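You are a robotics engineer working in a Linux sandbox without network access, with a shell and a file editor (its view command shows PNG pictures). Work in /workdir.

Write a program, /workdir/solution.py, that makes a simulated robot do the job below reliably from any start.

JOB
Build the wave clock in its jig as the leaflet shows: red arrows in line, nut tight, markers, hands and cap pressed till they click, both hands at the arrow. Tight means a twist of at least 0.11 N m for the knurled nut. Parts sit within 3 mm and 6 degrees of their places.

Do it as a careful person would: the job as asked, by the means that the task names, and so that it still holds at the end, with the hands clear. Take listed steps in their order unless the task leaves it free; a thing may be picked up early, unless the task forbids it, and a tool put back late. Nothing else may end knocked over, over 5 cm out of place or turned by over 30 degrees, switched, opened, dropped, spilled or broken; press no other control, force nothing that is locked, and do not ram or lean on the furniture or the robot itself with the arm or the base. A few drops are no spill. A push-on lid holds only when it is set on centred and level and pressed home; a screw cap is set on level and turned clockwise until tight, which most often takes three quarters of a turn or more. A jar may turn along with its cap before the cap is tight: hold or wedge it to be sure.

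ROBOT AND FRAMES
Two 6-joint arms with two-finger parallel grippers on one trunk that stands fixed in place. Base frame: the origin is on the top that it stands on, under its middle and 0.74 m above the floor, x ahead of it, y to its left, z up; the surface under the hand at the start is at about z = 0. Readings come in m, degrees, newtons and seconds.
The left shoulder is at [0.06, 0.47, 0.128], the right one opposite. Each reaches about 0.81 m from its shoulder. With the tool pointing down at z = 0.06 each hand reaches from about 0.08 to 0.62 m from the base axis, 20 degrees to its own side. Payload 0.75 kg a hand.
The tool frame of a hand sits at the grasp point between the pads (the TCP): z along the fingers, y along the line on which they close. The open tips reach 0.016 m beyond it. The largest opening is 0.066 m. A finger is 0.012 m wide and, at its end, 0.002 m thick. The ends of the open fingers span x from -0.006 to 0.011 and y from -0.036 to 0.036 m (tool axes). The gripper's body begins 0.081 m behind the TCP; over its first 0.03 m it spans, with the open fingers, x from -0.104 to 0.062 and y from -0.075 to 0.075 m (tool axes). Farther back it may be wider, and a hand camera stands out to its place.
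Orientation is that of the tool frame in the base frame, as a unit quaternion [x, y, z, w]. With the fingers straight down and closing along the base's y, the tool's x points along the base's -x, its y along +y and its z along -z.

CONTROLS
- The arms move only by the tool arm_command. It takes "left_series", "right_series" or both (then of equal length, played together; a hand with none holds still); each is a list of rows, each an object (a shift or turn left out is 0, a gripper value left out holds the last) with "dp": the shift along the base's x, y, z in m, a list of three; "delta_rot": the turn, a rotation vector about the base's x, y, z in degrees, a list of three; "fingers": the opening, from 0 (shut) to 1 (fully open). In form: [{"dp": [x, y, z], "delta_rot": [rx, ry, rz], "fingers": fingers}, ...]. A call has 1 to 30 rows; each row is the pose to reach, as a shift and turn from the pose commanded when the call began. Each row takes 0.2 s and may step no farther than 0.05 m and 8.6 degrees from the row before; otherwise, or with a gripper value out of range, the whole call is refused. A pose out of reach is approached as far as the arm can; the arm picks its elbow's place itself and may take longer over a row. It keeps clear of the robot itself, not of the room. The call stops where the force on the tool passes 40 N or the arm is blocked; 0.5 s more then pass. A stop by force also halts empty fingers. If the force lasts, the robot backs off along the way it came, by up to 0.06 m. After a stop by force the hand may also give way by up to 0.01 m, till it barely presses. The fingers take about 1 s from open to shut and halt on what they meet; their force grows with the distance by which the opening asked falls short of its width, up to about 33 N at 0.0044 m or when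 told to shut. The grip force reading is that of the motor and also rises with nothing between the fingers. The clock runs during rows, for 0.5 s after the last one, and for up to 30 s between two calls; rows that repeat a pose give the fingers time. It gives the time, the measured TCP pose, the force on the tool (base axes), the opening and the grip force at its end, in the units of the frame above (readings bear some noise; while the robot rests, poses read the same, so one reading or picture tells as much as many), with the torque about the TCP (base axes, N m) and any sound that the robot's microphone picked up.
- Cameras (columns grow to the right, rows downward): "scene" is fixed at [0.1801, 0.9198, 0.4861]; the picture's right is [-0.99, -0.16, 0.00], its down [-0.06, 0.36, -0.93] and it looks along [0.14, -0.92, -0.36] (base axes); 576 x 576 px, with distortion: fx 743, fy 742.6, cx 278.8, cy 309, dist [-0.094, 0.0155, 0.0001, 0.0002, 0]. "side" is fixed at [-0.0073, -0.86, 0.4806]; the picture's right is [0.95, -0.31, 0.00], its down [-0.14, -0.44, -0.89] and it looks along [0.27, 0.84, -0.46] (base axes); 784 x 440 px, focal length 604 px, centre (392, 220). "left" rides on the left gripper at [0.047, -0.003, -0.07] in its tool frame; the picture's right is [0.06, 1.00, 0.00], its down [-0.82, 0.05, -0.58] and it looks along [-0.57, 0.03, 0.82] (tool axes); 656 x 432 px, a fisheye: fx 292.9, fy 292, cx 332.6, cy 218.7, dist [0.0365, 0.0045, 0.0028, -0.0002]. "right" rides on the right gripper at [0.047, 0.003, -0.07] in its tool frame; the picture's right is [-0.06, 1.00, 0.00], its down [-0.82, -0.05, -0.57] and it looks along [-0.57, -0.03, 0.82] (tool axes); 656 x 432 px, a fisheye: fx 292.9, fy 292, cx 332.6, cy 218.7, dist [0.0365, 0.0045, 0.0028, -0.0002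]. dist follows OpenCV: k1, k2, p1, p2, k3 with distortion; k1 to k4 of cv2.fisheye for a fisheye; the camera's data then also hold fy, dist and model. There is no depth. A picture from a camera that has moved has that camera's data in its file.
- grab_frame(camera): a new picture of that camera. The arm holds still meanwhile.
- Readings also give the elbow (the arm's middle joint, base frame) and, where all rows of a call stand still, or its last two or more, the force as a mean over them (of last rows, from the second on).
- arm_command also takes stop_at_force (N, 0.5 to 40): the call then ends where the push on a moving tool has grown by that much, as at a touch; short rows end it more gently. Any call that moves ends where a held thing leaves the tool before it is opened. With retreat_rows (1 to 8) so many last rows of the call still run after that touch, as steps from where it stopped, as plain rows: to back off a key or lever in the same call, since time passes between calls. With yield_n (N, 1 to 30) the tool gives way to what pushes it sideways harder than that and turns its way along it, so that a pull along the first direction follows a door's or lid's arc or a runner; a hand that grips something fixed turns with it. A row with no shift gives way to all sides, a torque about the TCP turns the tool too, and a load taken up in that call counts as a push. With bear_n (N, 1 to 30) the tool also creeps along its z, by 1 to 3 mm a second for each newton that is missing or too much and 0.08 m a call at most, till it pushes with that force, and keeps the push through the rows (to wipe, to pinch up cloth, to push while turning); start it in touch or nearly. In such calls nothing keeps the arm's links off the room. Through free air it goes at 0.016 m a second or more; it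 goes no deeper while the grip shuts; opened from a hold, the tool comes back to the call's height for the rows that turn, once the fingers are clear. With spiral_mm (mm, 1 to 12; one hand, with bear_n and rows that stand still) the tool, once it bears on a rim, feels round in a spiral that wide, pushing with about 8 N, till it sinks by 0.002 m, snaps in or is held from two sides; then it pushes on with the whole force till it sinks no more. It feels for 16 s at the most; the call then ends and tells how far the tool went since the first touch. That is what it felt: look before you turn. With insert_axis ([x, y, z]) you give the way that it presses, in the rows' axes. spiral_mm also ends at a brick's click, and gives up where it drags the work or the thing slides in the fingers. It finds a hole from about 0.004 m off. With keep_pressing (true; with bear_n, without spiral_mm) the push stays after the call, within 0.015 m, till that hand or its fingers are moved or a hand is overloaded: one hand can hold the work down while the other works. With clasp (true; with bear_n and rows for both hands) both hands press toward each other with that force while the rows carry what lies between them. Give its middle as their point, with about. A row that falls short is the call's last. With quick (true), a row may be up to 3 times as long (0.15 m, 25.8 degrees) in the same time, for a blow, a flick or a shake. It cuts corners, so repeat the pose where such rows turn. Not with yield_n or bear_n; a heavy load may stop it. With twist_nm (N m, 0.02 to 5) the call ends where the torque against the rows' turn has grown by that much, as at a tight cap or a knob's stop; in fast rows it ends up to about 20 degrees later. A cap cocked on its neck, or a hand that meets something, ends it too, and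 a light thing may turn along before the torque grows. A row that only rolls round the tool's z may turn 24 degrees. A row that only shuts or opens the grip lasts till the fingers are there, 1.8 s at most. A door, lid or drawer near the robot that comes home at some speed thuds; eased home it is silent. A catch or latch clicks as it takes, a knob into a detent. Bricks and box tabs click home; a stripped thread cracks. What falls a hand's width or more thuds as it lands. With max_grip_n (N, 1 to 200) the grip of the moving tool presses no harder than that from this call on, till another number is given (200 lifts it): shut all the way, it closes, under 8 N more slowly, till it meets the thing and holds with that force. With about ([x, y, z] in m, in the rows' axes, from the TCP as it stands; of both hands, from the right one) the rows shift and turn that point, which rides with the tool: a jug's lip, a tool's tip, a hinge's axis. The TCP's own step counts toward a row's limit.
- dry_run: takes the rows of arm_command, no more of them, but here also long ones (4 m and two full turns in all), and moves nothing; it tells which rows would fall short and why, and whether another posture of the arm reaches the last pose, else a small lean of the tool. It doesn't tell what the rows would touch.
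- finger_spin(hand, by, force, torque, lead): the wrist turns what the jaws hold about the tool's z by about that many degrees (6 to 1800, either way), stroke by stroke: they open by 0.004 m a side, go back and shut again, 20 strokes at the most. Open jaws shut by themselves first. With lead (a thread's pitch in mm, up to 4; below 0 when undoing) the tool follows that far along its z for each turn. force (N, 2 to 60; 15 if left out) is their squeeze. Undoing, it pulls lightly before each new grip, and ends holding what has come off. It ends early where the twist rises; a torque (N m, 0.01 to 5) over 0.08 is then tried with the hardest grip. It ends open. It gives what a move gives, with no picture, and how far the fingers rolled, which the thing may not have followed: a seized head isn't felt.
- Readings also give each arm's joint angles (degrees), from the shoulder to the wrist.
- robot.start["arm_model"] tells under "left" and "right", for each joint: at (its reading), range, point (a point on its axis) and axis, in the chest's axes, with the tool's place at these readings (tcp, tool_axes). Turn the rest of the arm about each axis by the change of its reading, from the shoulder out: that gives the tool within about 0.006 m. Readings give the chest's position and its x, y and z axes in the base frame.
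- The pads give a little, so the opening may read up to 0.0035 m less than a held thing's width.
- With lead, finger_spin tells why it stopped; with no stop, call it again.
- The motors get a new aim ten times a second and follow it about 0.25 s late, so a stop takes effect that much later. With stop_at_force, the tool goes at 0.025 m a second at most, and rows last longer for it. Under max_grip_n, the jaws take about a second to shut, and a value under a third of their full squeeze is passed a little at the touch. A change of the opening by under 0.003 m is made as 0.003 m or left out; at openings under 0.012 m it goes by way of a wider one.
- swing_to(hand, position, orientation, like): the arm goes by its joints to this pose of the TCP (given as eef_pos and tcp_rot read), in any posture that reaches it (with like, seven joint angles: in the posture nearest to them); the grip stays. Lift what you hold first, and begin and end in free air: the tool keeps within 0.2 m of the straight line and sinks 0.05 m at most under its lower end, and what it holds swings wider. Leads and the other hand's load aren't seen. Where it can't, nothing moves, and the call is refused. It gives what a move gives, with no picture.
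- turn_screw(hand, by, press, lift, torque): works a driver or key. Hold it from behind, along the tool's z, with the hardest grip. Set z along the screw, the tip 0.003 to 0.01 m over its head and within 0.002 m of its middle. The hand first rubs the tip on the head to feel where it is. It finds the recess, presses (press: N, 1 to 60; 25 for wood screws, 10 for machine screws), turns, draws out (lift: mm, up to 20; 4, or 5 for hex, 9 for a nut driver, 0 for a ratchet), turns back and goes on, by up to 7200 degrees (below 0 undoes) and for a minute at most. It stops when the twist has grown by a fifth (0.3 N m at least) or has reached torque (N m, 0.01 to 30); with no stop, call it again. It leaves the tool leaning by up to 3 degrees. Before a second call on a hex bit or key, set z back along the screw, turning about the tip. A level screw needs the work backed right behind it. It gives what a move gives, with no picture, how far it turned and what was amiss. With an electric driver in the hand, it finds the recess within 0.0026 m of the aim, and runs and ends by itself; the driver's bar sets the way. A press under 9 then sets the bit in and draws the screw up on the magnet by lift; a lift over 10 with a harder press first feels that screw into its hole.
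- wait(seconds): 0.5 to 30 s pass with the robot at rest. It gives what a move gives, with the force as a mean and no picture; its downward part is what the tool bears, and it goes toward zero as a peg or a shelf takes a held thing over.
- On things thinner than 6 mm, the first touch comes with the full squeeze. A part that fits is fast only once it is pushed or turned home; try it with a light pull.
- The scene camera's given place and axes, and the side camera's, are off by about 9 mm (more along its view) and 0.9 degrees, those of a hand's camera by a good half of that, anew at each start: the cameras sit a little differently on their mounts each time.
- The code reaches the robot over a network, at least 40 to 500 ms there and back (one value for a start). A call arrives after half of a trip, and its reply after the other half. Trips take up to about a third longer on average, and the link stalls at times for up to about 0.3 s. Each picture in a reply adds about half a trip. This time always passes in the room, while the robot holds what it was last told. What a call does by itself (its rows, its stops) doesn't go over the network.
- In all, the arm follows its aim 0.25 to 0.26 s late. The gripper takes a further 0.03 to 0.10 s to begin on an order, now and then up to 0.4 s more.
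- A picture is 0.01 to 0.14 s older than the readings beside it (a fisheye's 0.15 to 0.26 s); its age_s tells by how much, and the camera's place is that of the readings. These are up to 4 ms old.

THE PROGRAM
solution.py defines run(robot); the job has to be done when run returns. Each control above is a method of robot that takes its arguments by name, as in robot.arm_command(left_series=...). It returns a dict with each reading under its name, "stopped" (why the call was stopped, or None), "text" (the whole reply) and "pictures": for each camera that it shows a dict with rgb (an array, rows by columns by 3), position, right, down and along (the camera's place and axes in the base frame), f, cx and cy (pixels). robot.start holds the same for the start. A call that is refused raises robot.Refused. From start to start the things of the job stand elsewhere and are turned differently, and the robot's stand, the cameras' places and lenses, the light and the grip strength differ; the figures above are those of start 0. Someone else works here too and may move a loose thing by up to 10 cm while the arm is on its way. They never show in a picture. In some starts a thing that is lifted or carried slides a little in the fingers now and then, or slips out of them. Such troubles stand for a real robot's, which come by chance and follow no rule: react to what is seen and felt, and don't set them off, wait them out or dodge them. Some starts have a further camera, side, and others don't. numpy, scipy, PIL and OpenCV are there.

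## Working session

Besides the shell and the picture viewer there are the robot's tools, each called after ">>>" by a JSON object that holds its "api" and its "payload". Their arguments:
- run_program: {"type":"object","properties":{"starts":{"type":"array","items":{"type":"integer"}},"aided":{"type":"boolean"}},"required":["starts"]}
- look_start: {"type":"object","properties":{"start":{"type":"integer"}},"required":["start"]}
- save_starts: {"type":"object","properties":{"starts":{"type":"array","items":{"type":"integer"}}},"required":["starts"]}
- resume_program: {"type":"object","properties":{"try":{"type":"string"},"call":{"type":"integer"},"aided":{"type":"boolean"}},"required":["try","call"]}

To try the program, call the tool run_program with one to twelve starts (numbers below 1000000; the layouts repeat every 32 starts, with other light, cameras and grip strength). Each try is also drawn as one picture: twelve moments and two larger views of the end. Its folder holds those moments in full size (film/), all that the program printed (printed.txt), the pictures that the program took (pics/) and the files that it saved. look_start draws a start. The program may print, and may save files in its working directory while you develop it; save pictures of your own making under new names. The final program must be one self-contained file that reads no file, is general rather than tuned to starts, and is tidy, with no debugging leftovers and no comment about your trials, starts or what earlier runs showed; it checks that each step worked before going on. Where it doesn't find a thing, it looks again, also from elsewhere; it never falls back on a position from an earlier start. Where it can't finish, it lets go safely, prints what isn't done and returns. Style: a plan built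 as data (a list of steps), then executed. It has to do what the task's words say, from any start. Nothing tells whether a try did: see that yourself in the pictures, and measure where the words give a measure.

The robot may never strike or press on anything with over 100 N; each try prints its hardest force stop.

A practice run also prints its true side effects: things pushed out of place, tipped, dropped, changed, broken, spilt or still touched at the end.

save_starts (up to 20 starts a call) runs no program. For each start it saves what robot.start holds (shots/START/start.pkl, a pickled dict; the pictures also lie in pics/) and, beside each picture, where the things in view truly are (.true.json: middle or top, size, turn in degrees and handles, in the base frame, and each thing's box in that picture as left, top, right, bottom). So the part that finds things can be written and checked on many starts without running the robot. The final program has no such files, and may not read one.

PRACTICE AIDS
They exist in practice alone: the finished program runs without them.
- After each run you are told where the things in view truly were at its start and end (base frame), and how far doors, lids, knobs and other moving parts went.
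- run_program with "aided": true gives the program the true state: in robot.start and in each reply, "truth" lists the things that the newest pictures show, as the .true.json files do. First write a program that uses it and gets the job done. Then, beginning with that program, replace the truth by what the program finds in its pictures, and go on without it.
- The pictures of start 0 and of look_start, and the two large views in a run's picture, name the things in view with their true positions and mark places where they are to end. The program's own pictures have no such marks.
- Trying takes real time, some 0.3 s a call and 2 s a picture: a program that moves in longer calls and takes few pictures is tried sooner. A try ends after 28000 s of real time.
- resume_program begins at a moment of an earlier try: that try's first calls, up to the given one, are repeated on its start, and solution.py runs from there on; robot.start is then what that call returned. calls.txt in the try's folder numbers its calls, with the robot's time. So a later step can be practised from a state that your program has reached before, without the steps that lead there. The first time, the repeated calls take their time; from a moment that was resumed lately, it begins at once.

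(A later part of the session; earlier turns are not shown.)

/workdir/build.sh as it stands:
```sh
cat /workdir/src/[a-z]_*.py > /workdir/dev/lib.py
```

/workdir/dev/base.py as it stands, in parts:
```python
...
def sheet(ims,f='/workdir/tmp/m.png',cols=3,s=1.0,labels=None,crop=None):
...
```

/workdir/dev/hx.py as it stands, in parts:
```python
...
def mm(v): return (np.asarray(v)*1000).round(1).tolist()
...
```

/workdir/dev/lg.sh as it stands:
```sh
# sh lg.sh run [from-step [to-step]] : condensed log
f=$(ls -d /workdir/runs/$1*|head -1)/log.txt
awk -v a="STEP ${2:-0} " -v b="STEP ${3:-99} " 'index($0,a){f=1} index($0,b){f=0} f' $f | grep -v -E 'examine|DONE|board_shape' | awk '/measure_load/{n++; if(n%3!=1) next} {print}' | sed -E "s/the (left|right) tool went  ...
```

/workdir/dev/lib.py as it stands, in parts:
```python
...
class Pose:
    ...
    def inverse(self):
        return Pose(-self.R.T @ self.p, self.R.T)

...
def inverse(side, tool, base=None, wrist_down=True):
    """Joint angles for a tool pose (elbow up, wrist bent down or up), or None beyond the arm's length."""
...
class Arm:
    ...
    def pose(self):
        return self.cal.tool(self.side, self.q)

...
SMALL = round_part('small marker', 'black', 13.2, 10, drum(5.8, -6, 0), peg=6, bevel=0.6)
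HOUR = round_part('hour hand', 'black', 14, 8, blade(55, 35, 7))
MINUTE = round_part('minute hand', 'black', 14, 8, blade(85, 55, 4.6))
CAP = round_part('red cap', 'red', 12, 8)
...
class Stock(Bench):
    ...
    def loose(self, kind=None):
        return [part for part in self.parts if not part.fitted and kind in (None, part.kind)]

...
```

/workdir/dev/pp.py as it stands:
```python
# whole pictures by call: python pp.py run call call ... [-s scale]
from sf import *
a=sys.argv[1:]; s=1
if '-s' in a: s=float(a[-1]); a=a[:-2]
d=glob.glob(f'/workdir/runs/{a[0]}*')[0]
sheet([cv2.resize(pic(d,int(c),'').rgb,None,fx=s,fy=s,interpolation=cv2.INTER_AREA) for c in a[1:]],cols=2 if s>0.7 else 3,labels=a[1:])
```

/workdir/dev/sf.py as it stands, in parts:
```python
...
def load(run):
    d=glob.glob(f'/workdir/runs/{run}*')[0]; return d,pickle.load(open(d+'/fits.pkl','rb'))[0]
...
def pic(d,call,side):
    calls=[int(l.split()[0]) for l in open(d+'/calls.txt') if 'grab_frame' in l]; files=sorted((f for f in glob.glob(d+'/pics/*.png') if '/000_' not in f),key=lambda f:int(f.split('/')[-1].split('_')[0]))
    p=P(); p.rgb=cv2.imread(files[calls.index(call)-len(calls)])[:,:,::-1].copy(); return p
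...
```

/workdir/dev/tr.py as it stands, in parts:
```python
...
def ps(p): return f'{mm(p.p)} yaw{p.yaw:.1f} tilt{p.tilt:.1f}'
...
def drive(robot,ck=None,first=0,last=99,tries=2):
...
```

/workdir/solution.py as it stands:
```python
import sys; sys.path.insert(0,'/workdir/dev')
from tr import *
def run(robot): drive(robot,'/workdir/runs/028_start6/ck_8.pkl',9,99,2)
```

View /workdir/tmp/m.png

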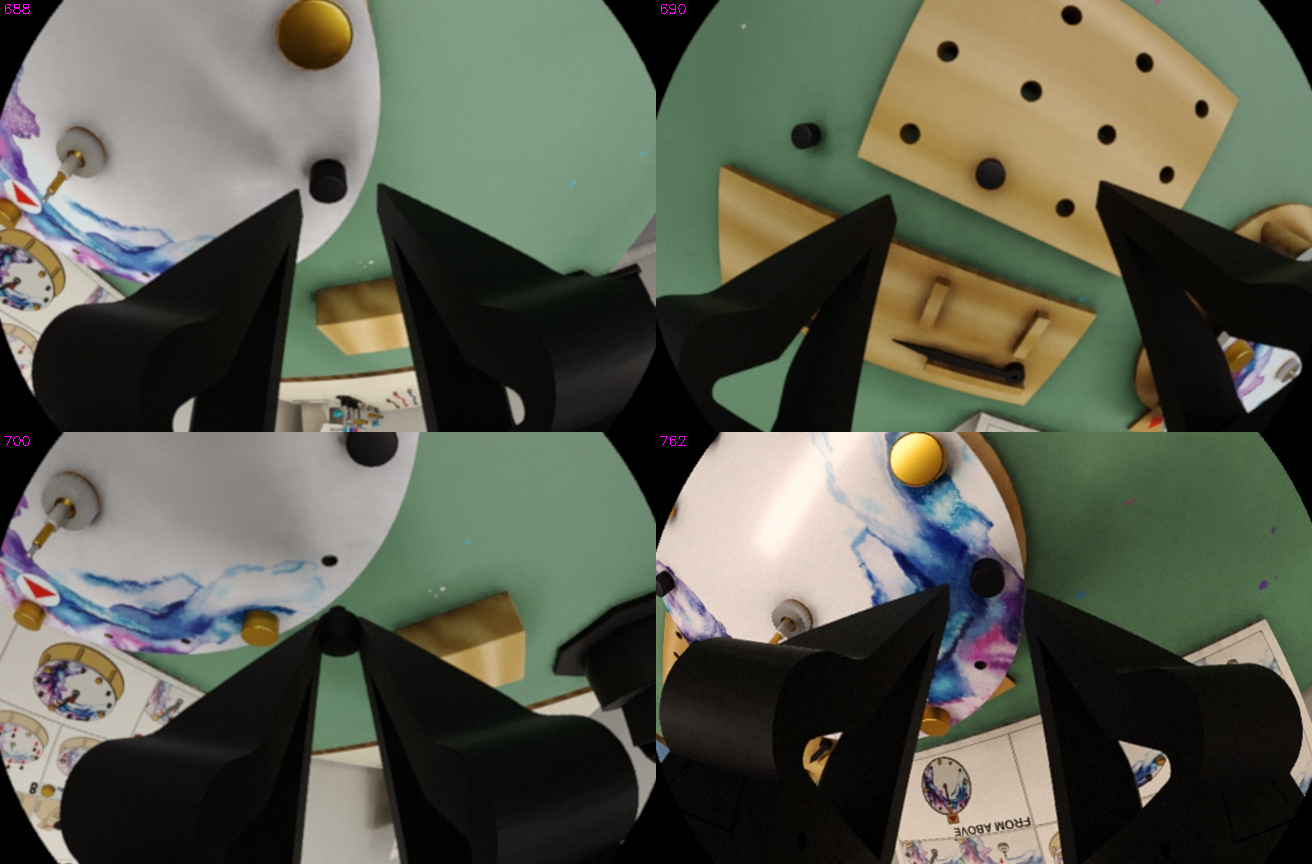

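```bash
cd /workdir/dev; python - <<'E'
import pickle,glob,json
from tr import *
for f in ['028_start6/ck_1','028_start6/ck_8','030_start6/ck_9','030_start6/ck_11','030_start6/ck_12','030_start6/ck_13','030_start6/ck_14','030_start6/ck_15']:
    try: n,job=pickle.load(open(f'/workdir/runs/{f}.pkl','rb'))
    except Exception as e: print(f,e); continue
    print(f,n,[(mm(p.middle),round(p.pose.tilt)) for p in job.loose(SMALL)])
T=json.load(open(glob.glob('/workdir/shots/6/pics/*scene*.true.json')[0]))
print([ (t['name'][:5],t['centre']) for t in (T if isinstance(T,list) else T['things']) if 'small' in t['name']])
E
sh lg.sh 030 13 15 | cut -c1-150
```

```text
028_start6/ck_1 [Errno 2] No such file or directory: '/workdir/runs/028_start6/ck_1.pkl'
028_start6/ck_8 347 [([376.4, -132.6, 6.5], 90), ([295.6, -249.5, 16.9], 0), ([387.7, -86.9, 10.1], 0), ([295.6, -209.5, 17.0], 0), ([356.1, -301.3, 10.0], 0), ([335.8, -209.6, 16.9], 0), ([335.7, -169.6, 16.9], 0), ([295.7, -169.6, 16.9], 0)]
030_start6/ck_9 376 [([376.4, -132.6, 6.5], 90), ([295.6, -249.5, 16.9], 0), ([387.7, -86.9, 10.1], 0), ([295.6, -209.5, 17.0], 0), ([356.1, -301.3, 10.0], 0), ([335.8, -209.6, 16.9], 0), ([335.7, -169.6, 16.9], 0), ([295.9, -169.7, 17.0], 0)]
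030_start6/ck_11 426 [([376.4, -132.6, 6.5], 90), ([295.6, -249.5, 16.9], 0), ([387.7, -86.9, 10.1], 0), ([295.6, -209.5, 17.0], 0), ([356.1, -301.3, 10.0], 0), ([335.8, -209.6, 16.9], 0), ([335.7, -169.6, 16.9], 0), ([295.9, -169.7, 17.0], 0)]
030_start6/ck_12 544 [([376.4, -132.6, 6.5], 90), ([295.6, -249.5, 16.9], 0), ([387.7, -86.9, 10.1], 0), ([295.6, -209.5, 17.0], 0), ([356.1, -301.3, 10.0], 0), ([335.8, -209.6, 16.9], 0), ([335.7, -169.6, 16.9], 0), ([295.9, -169.7, 17.0], 0)]
030_start6/ck_13 571 [([376.6, -132.4, 6.5], 90), ([295.6, -249.5, 16.9], 0), ([295.6, -209.5, 17.0], 0), ([356.1, -301.3, 10.0], 0), ([335.8, -209.6, 16.9], 0), ([335.7, -169.6, 16.9], 0), ([295.9, -169.7, 17.0], 0)]
030_start6/ck_14 613 [([295.4, -209.3, 16.9], 0), ([356.2, -301.2, 10.0], 0), ([335.4, -209.8, 17.0], 0), ([335.7, -169.6, 16.9], 0), ([295.9, -169.7, 17.0], 0)]
030_start6/ck_15 633 [([295.6, -209.2, 16.9], 0), ([356.2, -301.2, 10.0], 0), ([335.4, -209.8, 17.0], 0), ([335.9, -169.4, 17.0], 0)]
[('small', [0.384, -0.087, 0.008]), ('small', [0.292, -0.17, 0.014]), ('small', [0.292, -0.21, 0.014]), ('small', [0.292, -0.25, 0.014]), ('small', [0.37, -0.133, 0.006]), ('small', [0.332, -0.17, 0.014]), ('small', [0.332, -0.21, 0.014])]
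#544 STEP 13 small at 1
#549 plan_move small [387.4 -86.5 5.1] yaw0.0 tilt0.0 right lean 15/15 depth 2.5 to dial [438.3 2.7 55.0] yaw45.8 tilt0.0 q [ 46. 28. 91. 11. 49. -37.
#551 fit take small d [0.1 -0.1 -0.0] [ 0. -0. -0.] sup 0.69/48 -> [387.5 -86.5 5.1] yaw0.0 tilt0.0
#554 take w 0.0115
#556 fit measure_load small d [-0.1 -0.0 0.5] [ 0. -0.1 -0. ] sup 0.71/27 -> [-0.1 -0.0 0.5]
#556 fit refit dial_shape d [-0.1 0.5 0.4] [ 0. -0. -0.2] sup 0.78/39 -> [354.1 50.2 55.4] yaw0.5 tilt0.0
#563 over [-0.1 -0.2 7.4] [-0.1 0.1 -0. ] F [8.3 9.8 0.5] w 0.0115
#564 down [-0.1 0.1 3.7] [ 0.1 -0. -0.1] F [-0.7 -1.7 0.2] w 0.0115
#565 entry [-0.6 -0.5 1.4] [-0. 0.1 -0. ] F [5.2 6.3 4.4] w 0.0115
#566 NOTE right None ['heard: snap'] at [438.1 3.0 74.1] w 0.0115
#566 push12 [-0.0 -0.3 0.5] [-0.1 -0.1 0. ] F [ 0.6 1.2 10.1] w 0.0115
#567 slack [-0.5 -0.6 0.5] [ 0. -0. 0.] F [-0.4 0.4 -2.2] w 0.0115
#567 let_go [437.4 2.2 55.5] yaw45.6 tilt0.0 miss [-0.5 -0.6 0.5]
#571 fit refit dial_shape d [0.2 0.1 0.3] [0.1 0. 0.4] sup 0.55/29 -> [354.3 50.3 55.3] yaw0.9 tilt0.1
#571 fit fit_marker small d [-0.2 -0.3 -1.4] [ 0. -0. -0.] sup 0.91/64 -> [438.2 3.2 53.6] yaw0.9 tilt0.1
#571 STEP 14 small at 2
#575 plan_move small [371.6 -132.4 6.5] yaw23.7 tilt90.0 dial NONE
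#575 plan_move small [371.6 -132.4 6.5] yaw23.7 tilt90.0 right lean 30/42 depth 0.5 to rack [335.3 -250.6 13.6] yaw60.0 tilt18.0 q [ 38. 45. 65. 21. 9
#577 fit take small d [-1.4 0.2 -0.0] [-0. 0. 0.2] sup 0.44/31 -> [370.1 -132.3 6.5] yaw24.0 tilt90.0
#583 take w 0.0115
#585 fit measure_load small d [0.1 -0.0 1.2] [ 0. -0. 0.] sup 0.63/22 -> [0.1 -0.0 1.2]
#587 let_go [334.9 -250.8 13.7] yaw59.8 tilt18.0 miss [0.1 -0.4 0.0]
#598 plan_move small [295.1 -249.3 11.9] yaw-0.0 tilt0.0 right lean 5/5 depth 3.5 to dial [403.8 -32.3 55.0] yaw45.9 tilt0.0 q [ 42. 3. 127. 2. 46. -6
#600 fit take small d [0.3 0.2 -0.0] [-0. -0. 0.] sup 1.00/67 -> [295.4 -249.1 11.9] yaw-0.0 tilt0.0
#603 take w 0.0115
#605 fit measure_load small d [0.1 0.0 0.2] [ 0. -0.9 0. ] sup 0.81/30 -> [0.1 0.0 0.2]
#605 fit refit dial_shape d [0.2 0.4 0.3] [ 0. 0. -0.2] sup 0.77/34 -> [354.5 50.7 55.3] yaw0.7 tilt0.0
#606 over [-0.2 -0.2 8.7] [ 0.3 -0.2 -0.1] F [-3.7 -2.3 -0.7] w 0.0115
#607 down [0.6 1.0 5.8] [ 0.2 -0.2 -0. ] F [-1.3 0.1 2.2] w 0.0115
#608 entry [0.6 0.9 5.8] [ 0.3 -0.2 -0. ] F [-3.3 -4. 2. ] w 0.0115
#609 NOTE right it sank and bears again or is held from two sides ['went: [-0.0026 -0.0024 -0.0055]' 'heard: snap' at [403.1 -32.1 72.2] w 0.0115
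#609 spiral [-1.8 -1.4 0.5] [ 1. -0.6 0.6] F [2.3 3.3 3. ] w 0.0115
#609 slack [-1.8 -1.4 0.5] [ 1. -0.6 0.6] F [2.3 3.3 3. ] w 0.0115
#609 let_go [402.0 -33.2 55.4] yaw46.3 tilt1.2 miss [-1.8 -1.4 0.5]
#613 fit refit dial_shape d [0.4 -0.6 0.2] [ 0. 0. -0.6] sup 0.55/27 -> [354.8 50.1 55.2] yaw0.2 tilt0.0
#613 fit fit_marker small d [-0.5 0.2 -1.4] [-0.1 -0.1 -0. ] sup 0.76/51 -> [402.7 -32.9 53.6] yaw0.2 tilt0.1
```

```bash
cd /workdir/dev; sed -n 583,598p ../runs/030_start6/calls.txt | tr '\n' ';'; awk '/^#58[5-9] |^#59[0-2] /{f=1} /^#593 /{f=0} f' ../runs/030_start6/replies.txt | grep -E '^#|right_grip|right_contact|heard|stopp' | tr '\n' ' ' | sed 's/#/\n#/g'; grep -E '^#(59[0-8]) ' ../runs/030_start6/log.txt | cut -c1-150
```

```text
583 1400.6 s arm_command;584 1407.0 s arm_command;585 1407.3 s grab_frame;586 1409.1 s arm_command;587 1411.5 s arm_command;588 1412.8 s arm_command;589 1414.2 s arm_command;590 1416.7 s arm_command;591 1420.5 s arm_command;592 1420.8 s grab_frame;593 1425.0 s arm_command;594 1425.3 s grab_frame;595 1429.8 s arm_command;596 1430.1 s grab_frame;597 1434.3 s arm_command;598 1434.5 s grab_frame;
#586 arm_command {} [4] right_contact_force: [1.6, 1.8, 0.3] right_grip_width: 0.0115 right_grip_force: 32.8 
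#587 arm_command {} [8] right_contact_force: [0.1, -0.5, 1.4] right_grip_width: 0.0115 right_grip_force: 33.0 
#588 arm_command {} [2] right_contact_force: [-0.6, -0.6, 0.7] right_grip_width: 0.0164 right_grip_force: 0.0 
#589 arm_command {} [2] right_contact_force: [-1.6, -0.9, 0.3] right_grip_width: 0.0245 right_grip_force: 0.0 
#590 arm_command {} [8] right_contact_force: [0.1, -0.7, -2.2] right_grip_width: 0.0245 right_grip_force: 0.0 
#591 arm_command {} [15] right_contact_force: [1.6, 2.9, -0.7] right_grip_width: 0.0657 right_grip_force: 0.0 #594   fit refit board_shape d [-0.3, -0.3, 0.1] [ 0.   0.  -0.4] sup 0.99/129 -> [295.3, -189.4, 0.2] yaw-90.6 tilt0.1
#594   examine small marker 0.92 [295.0, -249.4, 11.9] yaw0.0 tilt0.0 d [-0.6, 0.1, -0.0]
#594   examine small marker 0.84 [356.2, -301.2, 5.0] yaw-0.0 tilt0.0 d [0.1, 0.0, 0.0]
#594   examine small marker 0.85 [335.4, -209.8, 12.0] yaw-0.0 tilt0.0 d [-0.4, -0.2, 0.0]
#594   examine small marker 0.36 [335.4, -248.1, 12.0] yaw-0.0 tilt0.0 d [0.5, 2.7, -1.6]
#598   fit refit board_shape d [0.0, 0.1, 0.1] [ 0. -0.  0.] sup 0.99/147 -> [295.4, -189.3, 0.1] yaw-90.6 tilt0.0
#598   examine small marker 0.92 [295.1, -249.3, 11.9] yaw-0.0 tilt0.0 d [0.1, 0.1, -0.0]
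#598   examine small marker 0.86 [295.4, -209.3, 11.9] yaw-0.0 tilt0.0 d [-0.2, 0.2, -0.0]
#598   plan_move small marker [295.1, -249.3, 11.9] yaw-0.0 tilt0.0 right lean 5/5 depth 3.5 to dial [403.8, -32.3, 55.0] yaw45.9 tilt0.0 q [ 42.   3.
```

```bash
cd /workdir/dev; python pp.py 030 585 592 594 600
```

```text
(no output)
```

View /workdir/tmp/m.png

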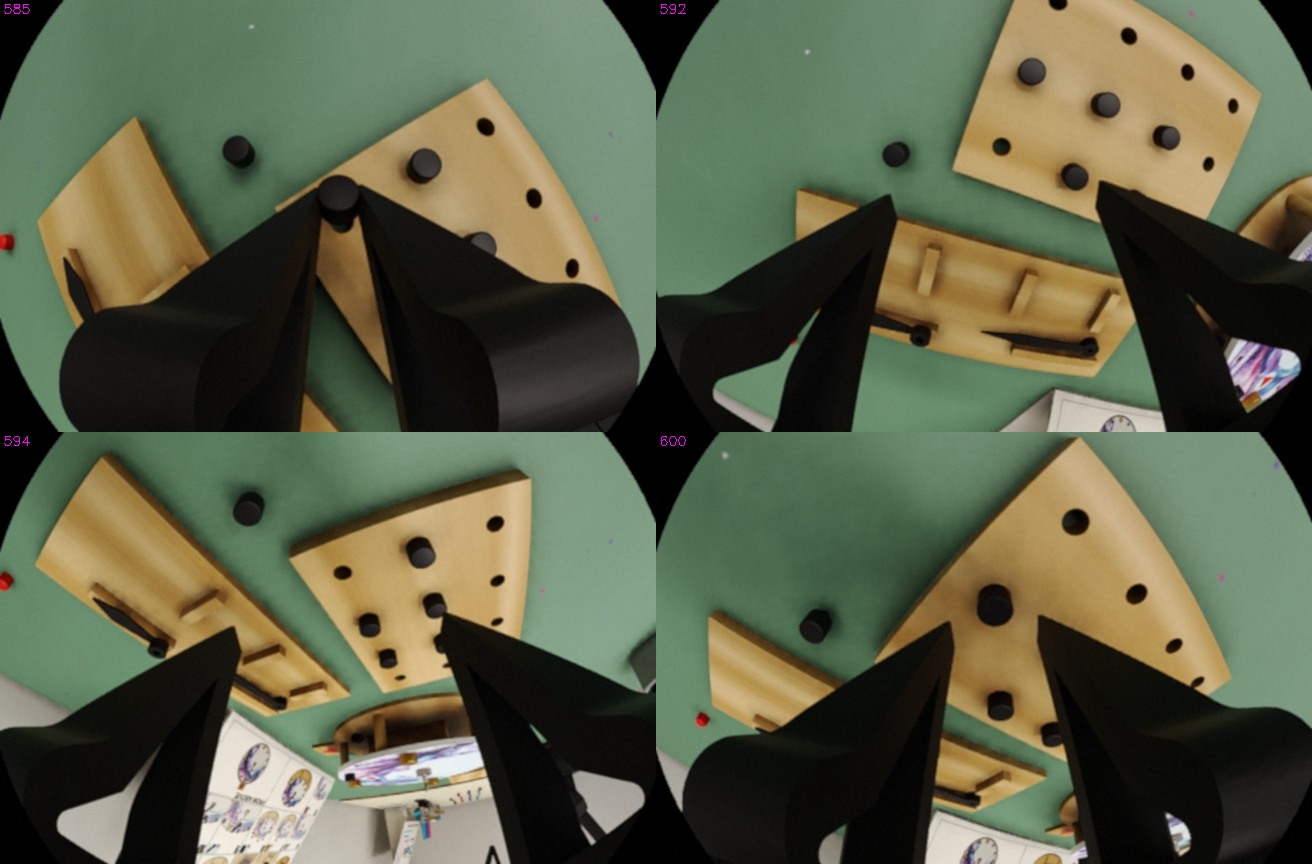

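```bash
cd /workdir/runs; for d in 02[0-9]* 03*; do f=$(ls $d/pics/*.png | grep -v /000_ | head -1); echo $d $(stat -c %y $d/solution.py | cut -c12-19) $(stat -c %y $d/log.txt 2>/dev/null| cut -c12-19) $(stat -c %w $d/log.txt 2>/dev/null| cut -c12-19) $(tail -1 $d/calls.txt) "first:" $(head -1 $d/replies.txt | cut -c1-6); done; nproc
```

```text
020_start28 23:07:29 23:10:53 23:07:30 158 363.4 s grab_frame first: #1 arm
020_start4 23:07:29 23:10:51 23:07:30 158 385.1 s grab_frame first: #1 arm
020_start6 23:07:29 23:10:53 23:07:30 152 390.3 s grab_frame first: #1 arm
020_start7 23:07:29 23:10:58 23:07:30 156 394.4 s grab_frame first: #1 arm
021_start28 23:15:55 23:25:03 23:15:56 314 880.0 s arm_command first: #1 arm
021_start6 23:15:55 23:23:52 23:15:56 238 747.0 s grab_frame first: #1 arm
021_start7 23:15:55 23:24:43 23:15:56 292 858.0 s arm_command first: #1 arm
022_start6 23:27:32 23:36:23 23:31:33 314 852.4 s grab_frame first: #226 a
023_start6 23:37:06 23:42:56 23:37:07 319 865.7 s grab_frame first: #226 a
024_start6 23:43:42 23:49:31 23:43:43 331 870.7 s grab_frame first: #226 a
025_start6 23:51:42 23:55:54 23:51:43 322 805.7 s arm_command first: #226 a
026_start6 23:57:01 23:58:05 23:57:03 254 613.3 s arm_command first: #226 a
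027_start6 23:59:20 00:07:22 23:59:21 416 1025.5 s arm_command first: #226 a
028_start6 00:08:30 00:14:27 00:08:31 347 896.8 s grab_frame first: #226 a
029_start6 00:28:19 00:37:35 00:34:09 449 1128.7 s grab_frame first: #348 a
030_start6 00:41:26 00:53:56 00:41:27 884 2131.9 s grab_frame first: #348 a
2
```

```bash
cd /workdir; sh build.sh; cat > solution.py <<'E'
import sys; sys.path.insert(0,'/workdir/dev')
from tr import *
def run(robot): drive(robot,'/workdir/runs/028_start6/ck_8.pkl',21,99,1)
E
```

```text
(no output)
```

>>> {"api": "resume_program", "payload": {"try": "028_start6", "call": 347}}

```text
start 6: the program ran to its end; ended at 1006 s after 45 calls; force stops 0; side effects: none; picture: runs/031_start6/film.png
truly, at the start (base frame, m): clock movement middle [0.287, -0.346, 0.027], turned -15.0 degrees; poured clock dial middle [0.279, 0.329, 0.043], turned -115.0 degrees; rubber washer middle [0.41, -0.145, 0.018], turned -90.0 degrees; brass washer middle [0.41, -0.205, 0.017], turned -90.0 degrees; knurled nut middle [0.41, -0.265, 0.019], turned -90.0 degrees; large hour marker middle [0.163, -0.083, 0.008], turned 75.0 degrees; large hour marker middle [0.252, -0.17, 0.014], turned -90.0 degrees; large hour marker middle [0.102, -0.148, 0.008], turned -138.0 degrees; large hour marker middle [0.166, -0.303, 0.008], turned -93.0 degrees; small hour marker middle [0.384, -0.087, 0.008], turned -11.0 degrees; small hour marker middle [0.292, -0.17, 0.014], turned -90.0 degrees; small hour marker middle [0.292, -0.21, 0.014], turned -90.0 degrees; small hour marker middle [0.292, -0.25, 0.014], turned -90.0 degrees; small hour marker middle [0.37, -0.133, 0.006], turned 96.0 degrees; small hour marker middle [0.332, -0.17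, 0.014], turned -90.0 degrees; small hour marker middle [0.332, -0.21, 0.014], turned -90.0 degrees
truly, at the end (base frame, m): clock movement middle [0.36, 0.05, 0.057], turned -90.0 degrees; poured clock dial middle [0.35, 0.049, 0.052], turned -89.0 degrees; brass washer middle [0.35, 0.049, 0.056], turned -52.0 degrees; knurled nut middle [0.349, 0.05, 0.059], turned -61.0 degrees; large hour marker middle [0.163, -0.083, 0.008], turned 75.0 degrees; large hour marker middle [0.252, -0.17, 0.014], turned -90.0 degrees; large hour marker middle [0.102, -0.148, 0.008], turned -138.0 degrees; large hour marker middle [0.166, -0.303, 0.008], turned -93.0 degrees; small hour marker middle [0.384, -0.087, 0.008], turned -11.0 degrees; small hour marker middle [0.292, -0.17, 0.014], turned -90.0 degrees; small hour marker middle [0.292, -0.21, 0.014], turned -90.0 degrees; small hour marker middle [0.292, -0.25, 0.014], turned -90.0 degrees; small hour marker middle [0.37, -0.133, 0.006], turned 96.0 degrees; small hour marker middle [0.332, -0.17, 0.014], turned -90.0 degrees; small hour marker middle [0.332, -0.21, 0.014], turned -90.0 degrees; small hour marker middle [0.352, -0.302, 0.008], turned 67.0 degrees
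#392 step 22 setback: the minute hand lies where no hand can take it
gave up at 22 minute hand
```

```bash
cd /workdir; W=200 sh dev/lg.sh 031 21; cd dev; grep -n "grab" ../runs/031_start6/calls.txt | tail -12 | tr '\n' ' '
```

```text
#347 STEP 21 hour hand
#352 plan_move hour hand [467.4 -259.1 16.0] yaw-87.8 tilt0.1 right lean 20/20 depth 3.5 to dial [354.3 49.6 63.5] yaw0.3 tilt0.0 q [ 35. 28. 91. -20. 66. 101.] [ 63. 41. 59. -10. 66. 34.]
#355 fit take hour hand d [0.2 0.1 0.0] [-0. 0. -0.1] sup 0.81/83 -> [467.6 -259.0 16.0] yaw-88.0 tilt0.1
#360 take w 0.0121
#362 fit measure_load hour hand d [0.1 -0.1 1.6] [-0. -1.1 6.1] sup 0.91/41 -> [0.1 -0.1 1.6]
#362 fit refit dial_shape d [0.3 -0.2 0.6] [ 0. -0. -0.] sup 0.91/126 -> [354.0 50.3 55.6] yaw0.2 tilt0.0
#371 over [-0.6 -0.5 10.2] [-0.1 0.1 0. ] F [-3.5 -7.9 -2.2] w 0.0121
#372 down [-0.1 0.5 9.6] [ 0.3 -0.3 0. ] F [-1.6 -2.9 2.2] w 0.0121
#373 entry [-0.3 0.2 9.6] [ 0.3 -0.3 0.1] F [-3.7 -7.9 2.5] w 0.0121
#374 NOTE right it sank and bears again or is held from two sides ['went: [-0.0022 -0.0003 -0.0072]' at [351.3 49.0 80.8] w 0.0121
#374 spiral [-2.2 0.0 2.4] [ 1.4 -0.7 0.4] F [3.3 7.4 6.1] w 0.0121
#375 push12 [-0.1 -0.3 2.1] [ 0.1 -0.2 -0. ] F [ 1.1 3. 14. ] w 0.0121
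#376 NOTE right None ['heard: snap'] at [351.1 48.7 80.3] w 0.0121
#376 push20 [-0.2 -0.3 1.8] [ 0. -0.2 0.1] F [ 0.6 0. 18.1] w 0.0121
#377 slack [-2.2 -0.3 2.2] [ 0. -0.1 -0. ] F [2.9 4.6 0.3] w 0.0121
#377 let_go [352.4 49.0 65.7] yaw0.2 tilt0.1 miss [-2.2 -0.3 2.2]
#378 NOTE right None ['heard: pop'] at [351.4 49.3 81.3] w 0.017
#384 fit fit_on_shaft hour hand d [-1.2 0.7 1.8] [ 0.1 0.4 -5.3] sup 0.67/151 -> [353.4 50.1 65.3] yaw-5.0 tilt0.4
#384 STEP 22 minute hand
#392 plan_move minute hand [446.4 -139.1 16.7] yaw-83.4 tilt175.9 dial NONE
#392 plan_move minute hand [446.4 -139.1 16.7] yaw-83.4 tilt175.9 table NONE
#392 plan_move minute hand [446.4 -139.1 16.7] yaw-83.4 tilt175.9 table NONE
#392 plan_move minute hand [446.4 -139.1 16.7] yaw-83.4 tilt175.9 table NONE
#392 SETBACK the minute hand lies where no hand can take it
345:345 892.5 s grab_frame 347:347 896.8 s grab_frame 350:350 905.4 s grab_frame 352:352 909.9 s grab_frame 355:355 919.2 s grab_frame 362:362 936.3 s grab_frame 382:382 980.8 s grab_frame 384:384 985.9 s grab_frame 386:386 991.3 s grab_frame 388:388 996.8 s grab_frame 390:390 1001.1 s grab_frame 392:392 1005.3 s grab_frame 
```

```bash
cd /workdir/dev; python pp.py 031 355 362 382 392; cp ../tmp/m.png ../tmp/a.png; python sf.py 031:355 031:362:measure 031:384:fit_on 031:392:minute
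```

```text
(no output)
```

View /workdir/tmp/a.png

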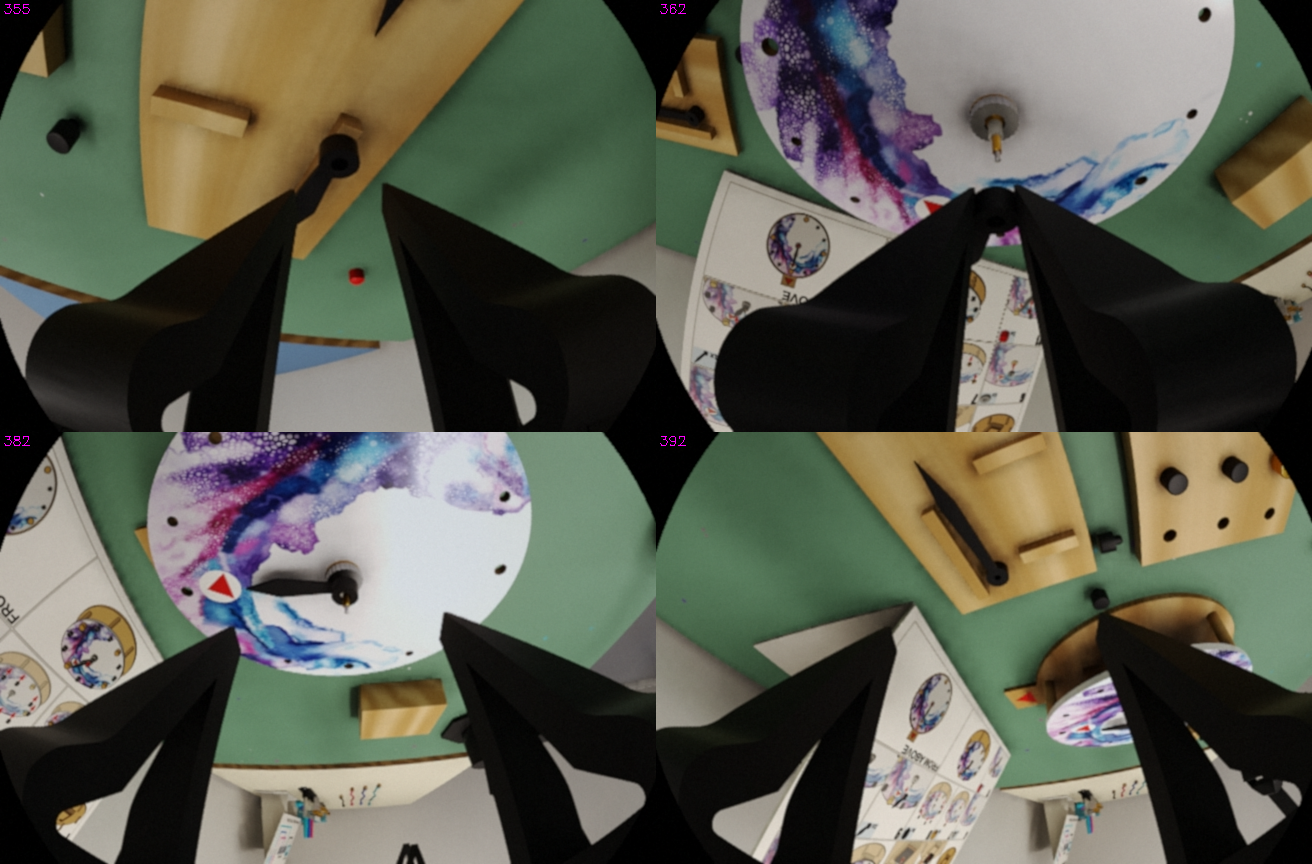

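View /workdir/tmp/m.png

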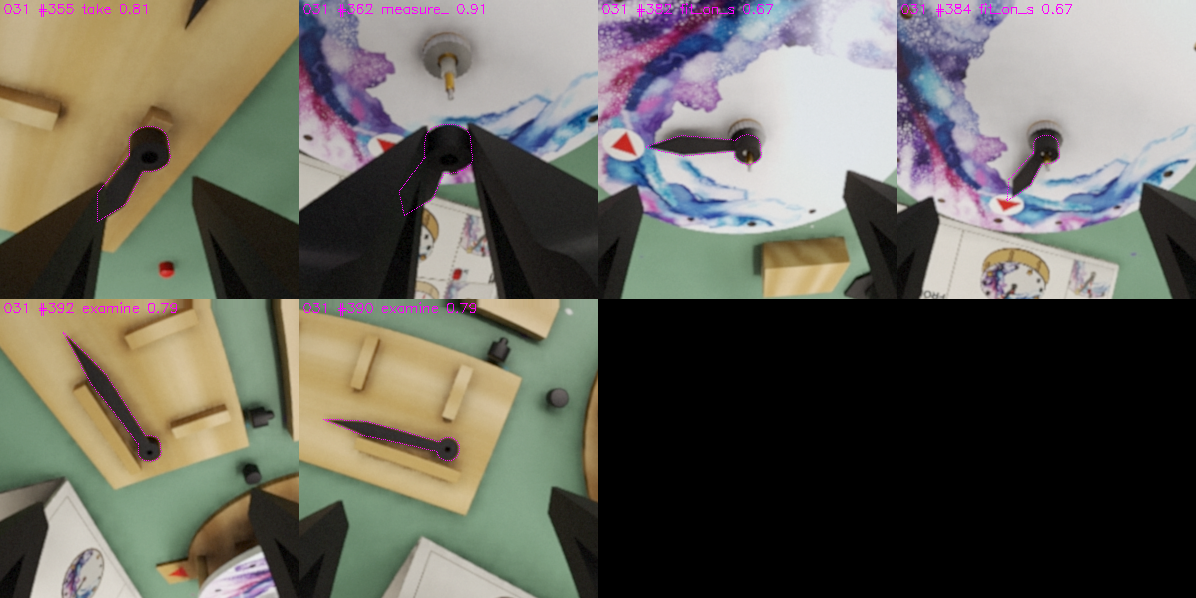

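```bash
cd /workdir/dev; python - <<'E'
import pickle,glob,json
from tr import *
for f in sorted(glob.glob('/workdir/runs/02*/ck_[1-8].pkl')):
    n,job=pickle.load(open(f,'rb'))
    t=job.places['tray']
    print(f[14:],n,'tray',ps(t),[(p.kind.name[:3],ps(t.inverse()@p.pose)) for p in job.loose() if p.kind in(HOUR,MINUTE,CAP)])
E
grep -E "minute" ../runs/031_start6/log.txt | cut -c1-160
```

```text
020_start28/ck_1.pkl 102 tray [454.1, -228.2, 0.0] yaw-81.8 tilt0.0 []
020_start4/ck_1.pkl 97 tray [538.5, -234.0, 0.0] yaw-62.4 tilt0.0 []
020_start6/ck_1.pkl 98 tray [438.4, -235.1, 0.0] yaw-90.1 tilt0.0 []
020_start7/ck_1.pkl 98 tray [438.9, -229.3, 0.0] yaw-88.0 tilt0.0 []
021_start28/ck_1.pkl 102 tray [454.2, -228.2, 0.0] yaw-81.8 tilt0.0 [('min', '[-100.1, 25.8, 16.1] yaw-0.0 tilt0.1'), ('hou', '[25.2, 25.5, 16.0] yaw0.0 tilt0.1'), ('red', '[74.9, -44.3, 8.0] yaw81.8 tilt0.0')]
021_start28/ck_2.pkl 158 tray [454.2, -228.2, 0.0] yaw-81.8 tilt0.0 [('min', '[-100.1, 25.8, 16.1] yaw-0.0 tilt0.1'), ('hou', '[25.2, 25.5, 16.0] yaw0.0 tilt0.1'), ('red', '[74.9, -44.3, 8.0] yaw81.8 tilt0.0')]
021_start28/ck_3.pkl 192 tray [454.1, -228.1, 0.0] yaw-81.8 tilt0.0 [('min', '[-100.0, 25.7, 16.2] yaw-0.2 tilt0.4'), ('hou', '[25.4, 25.6, 16.0] yaw-0.0 tilt0.1'), ('red', '[75.0, -44.2, 8.0] yaw81.8 tilt0.0')]
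021_start28/ck_4.pkl 212 tray [454.1, -228.1, 0.0] yaw-81.8 tilt0.0 [('min', '[-100.0, 25.7, 16.2] yaw-0.2 tilt0.4'), ('hou', '[25.4, 25.6, 16.0] yaw-0.0 tilt0.1'), ('red', '[75.0, -44.2, 8.0] yaw81.8 tilt0.0')]
021_start28/ck_5.pkl 256 tray [454.1, -228.1, 0.0] yaw-81.8 tilt0.0 [('min', '[-100.0, 25.7, 16.2] yaw-0.2 tilt0.4'), ('hou', '[25.4, 25.6, 16.0] yaw-0.0 tilt0.1'), ('red', '[75.0, -44.2, 8.0] yaw81.8 tilt0.0')]
021_start28/ck_6.pkl 281 tray [453.9, -228.4, 0.0] yaw-81.7 tilt0.0 [('min', '[-100.2, 26.0, 16.2] yaw-0.2 tilt0.4'), ('hou', '[25.2, 25.7, 16.0] yaw-0.1 tilt0.1'), ('red', '[74.7, -44.1, 8.0] yaw81.7 tilt0.0')]
021_start28/ck_7.pkl 299 tray [453.6, -228.7, 0.0] yaw-81.7 tilt0.0 [('min', '[-100.5, 26.4, 16.2] yaw-0.3 tilt0.4'), ('hou', '[25.4, 25.6, 16.2] yaw-0.2 tilt0.3'), ('red', '[75.2, -44.5, 8.1] yaw81.7 tilt0.0')]
021_start28/ck_8.pkl 314 tray [453.6, -228.7, 0.0] yaw-81.7 tilt0.0 [('min', '[-100.5, 26.4, 16.2] yaw-0.3 tilt0.4'), ('hou', '[25.4, 25.6, 16.2] yaw-0.2 tilt0.3'), ('red', '[75.2, -44.5, 8.1] yaw81.7 tilt0.0')]
021_start6/ck_1.pkl 98 tray [438.6, -234.8, 0.0] yaw-90.1 tilt0.0 [('min', '[-100.4, 25.6, 16.1] yaw-0.0 tilt0.2'), ('hou', '[25.0, 25.4, 16.3] yaw-0.2 tilt0.5'), ('red', '[137.2, 108.6, 0.0] yaw90.1 tilt0.0')]
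021_start6/ck_2.pkl 128 tray [438.6, -234.8, 0.0] yaw-90.1 tilt0.0 [('min', '[-100.4, 25.6, 16.1] yaw-0.0 tilt0.2'), ('hou', '[25.0, 25.4, 16.3] yaw-0.2 tilt0.5'), ('red', '[137.2, 108.6, 0.0] yaw90.1 tilt0.0')]
021_start6/ck_3.pkl 151 tray [438.6, -234.8, 0.0] yaw-90.0 tilt0.0 [('min', '[-100.1, 25.4, 16.2] yaw-0.1 tilt0.4'), ('hou', '[25.0, 25.4, 16.3] yaw-0.3 tilt0.5'), ('red', '[137.2, 108.5, 0.0] yaw90.0 tilt0.0')]
021_start6/ck_4.pkl 151 tray [438.6, -234.8, 0.0] yaw-90.0 tilt0.0 [('min', '[-100.1, 25.4, 16.2] yaw-0.1 tilt0.4'), ('hou', '[25.0, 25.4, 16.3] yaw-0.3 tilt0.5'), ('red', '[137.2, 108.5, 0.0] yaw90.0 tilt0.0')]
021_start6/ck_5.pkl 179 tray [438.6, -234.8, 0.0] yaw-90.0 tilt0.0 [('min', '[-100.1, 25.4, 16.2] yaw-0.1 tilt0.4'), ('hou', '[25.0, 25.4, 16.3] yaw-0.3 tilt0.5'), ('red', '[137.2, 108.5, 0.0] yaw90.0 tilt0.0')]
021_start6/ck_6.pkl 207 tray [441.7, -234.0, 0.0] yaw-87.6 tilt0.0 [('min', '[-98.2, 26.5, 16.2] yaw-2.5 tilt0.4'), ('hou', '[26.7, 21.2, 16.3] yaw-2.7 tilt0.5'), ('red', '[142.4, 99.5, 0.0] yaw87.6 tilt0.0')]
021_start6/ck_7.pkl 225 tray [441.4, -234.5, 0.0] yaw-87.5 tilt0.0 [('min', '[-98.6, 27.0, 16.2] yaw-2.6 tilt0.4'), ('hou', '[25.7, 24.8, 16.5] yaw-0.4 tilt0.6'), ('red', '[142.1, 99.6, 0.0] yaw87.5 tilt0.0')]
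021_start7/ck_1.pkl 98 tray [438.6, -229.7, 0.0] yaw-88.1 tilt0.0 [('min', '[-100.7, 25.6, 16.1] yaw-0.1 tilt0.2'), ('hou', '[24.9, 25.4, 16.2] yaw0.2 tilt0.3'), ('red', '[161.1, 104.4, 0.0] yaw88.1 tilt0.0')]
021_start7/ck_2.pkl 131 tray [438.6, -229.7, 0.0] yaw-88.1 tilt0.0 [('min', '[-100.7, 25.6, 16.1] yaw-0.1 tilt0.2'), ('hou', '[24.9, 25.4, 16.2] yaw0.2 tilt0.3'), ('red', '[161.1, 104.4, 0.0] yaw88.1 tilt0.0')]
021_start7/ck_3.pkl 163 tray [438.7, -229.6, 0.0] yaw-88.0 tilt0.0 [('min', '[-100.2, 25.5, 16.2] yaw-0.1 tilt0.5'), ('hou', '[25.0, 25.3, 16.2] yaw0.1 tilt0.3'), ('red', '[161.2, 104.2, 0.0] yaw88.0 tilt0.0')]
021_start7/ck_4.pkl 174 tray [438.7, -229.6, 0.0] yaw-88.0 tilt0.0 [('min', '[-100.2, 25.5, 16.2] yaw-0.1 tilt0.5'), ('hou', '[25.0, 25.3, 16.2] yaw0.1 tilt0.3'), ('red', '[161.2, 104.2, 0.0] yaw88.0 tilt0.0')]
021_start7/ck_5.pkl 214 tray [438.7, -229.6, 0.0] yaw-88.0 tilt0.0 [('min', '[-100.2, 25.5, 16.2] yaw-0.1 tilt0.5'), ('hou', '[25.0, 25.3, 16.2] yaw0.1 tilt0.3'), ('red', '[161.2, 104.2, 0.0] yaw88.0 tilt0.0')]
021_start7/ck_6.pkl 244 tray [442.5, -228.6, 0.0] yaw-84.8 tilt0.0 [('min', '[-98.0, 27.2, 16.2] yaw-3.3 tilt0.5'), ('hou', '[27.0, 20.0, 16.2] yaw-3.0 tilt0.3'), ('red', '[167.4, 91.2, 0.0] yaw84.8 tilt0.0')]
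021_start7/ck_7.pkl 272 tray [442.5, -228.6, 0.0] yaw-84.8 tilt0.0 [('min', '[-97.9, 27.3, 16.2] yaw-3.4 tilt0.5'), ('red', '[167.5, 91.1, 0.0] yaw84.8 tilt0.0'), ('hou', '[25.4, 24.9, 16.1] yaw-0.1 tilt0.1')]
021_start7/ck_8.pkl 292 tray [442.5, -228.6, 0.0] yaw-84.8 tilt0.0 [('min', '[-97.9, 27.3, 16.2] yaw-3.4 tilt0.5'), ('red', '[167.5, 91.1, 0.0] yaw84.8 tilt0.0'), ('hou', '[25.4, 24.9, 16.1] yaw-0.1 tilt0.1')]
028_start6/ck_8.pkl 347 tray [441.4, -234.5, 0.0] yaw-87.5 tilt0.0 [('min', '[-98.6, 27.0, 16.2] yaw-2.6 tilt0.4'), ('hou', '[25.7, 24.8, 16.5] yaw-0.4 tilt0.6'), ('red', '[142.1, 99.6, 0.0] yaw87.5 tilt0.0')]
#384 STEP 22 minute hand
#388   examine minute hand 0.17 [463.2, -131.7, 16.5] yaw-86.3 tilt175.5 d [-0.9, 3.0, 0.3]
#388   examine minute hand 0.75 [446.4, -139.0, 16.5] yaw-83.3 tilt175.7 d None
#392   examine minute hand 0.79 [446.4, -139.1, 16.7] yaw-83.4 tilt175.9 d [0.0, -0.2, 0.1]
#392   plan_move minute hand [446.4, -139.1, 16.7] yaw-83.4 tilt175.9 dial NONE cpu0.2
#392   plan_move minute hand [446.4, -139.1, 16.7] yaw-83.4 tilt175.9 table NONE cpu0.4
#392   plan_move minute hand [446.4, -139.1, 16.7] yaw-83.4 tilt175.9 table NONE cpu0.4
#392   plan_move minute hand [446.4, -139.1, 16.7] yaw-83.4 tilt175.9 table NONE cpu0.4
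#392 SETBACK the minute hand lies where no hand can take it
```

```bash
cd /workdir/dev; python pp.py 031 350 352 386 390; cp ../tmp/m.png ../tmp/a.png; python - <<'E'
from sf import *
d,F=load('031')
sheet([cv2.resize(pic(d,c,'').rgb[y:y+150,x:x+200],None,fx=3,fy=3,interpolation=cv2.INTER_CUBIC) for c,x,y in((362,0,40),(392,230,20))],cols=2)
E
```

```text
(no output)
```

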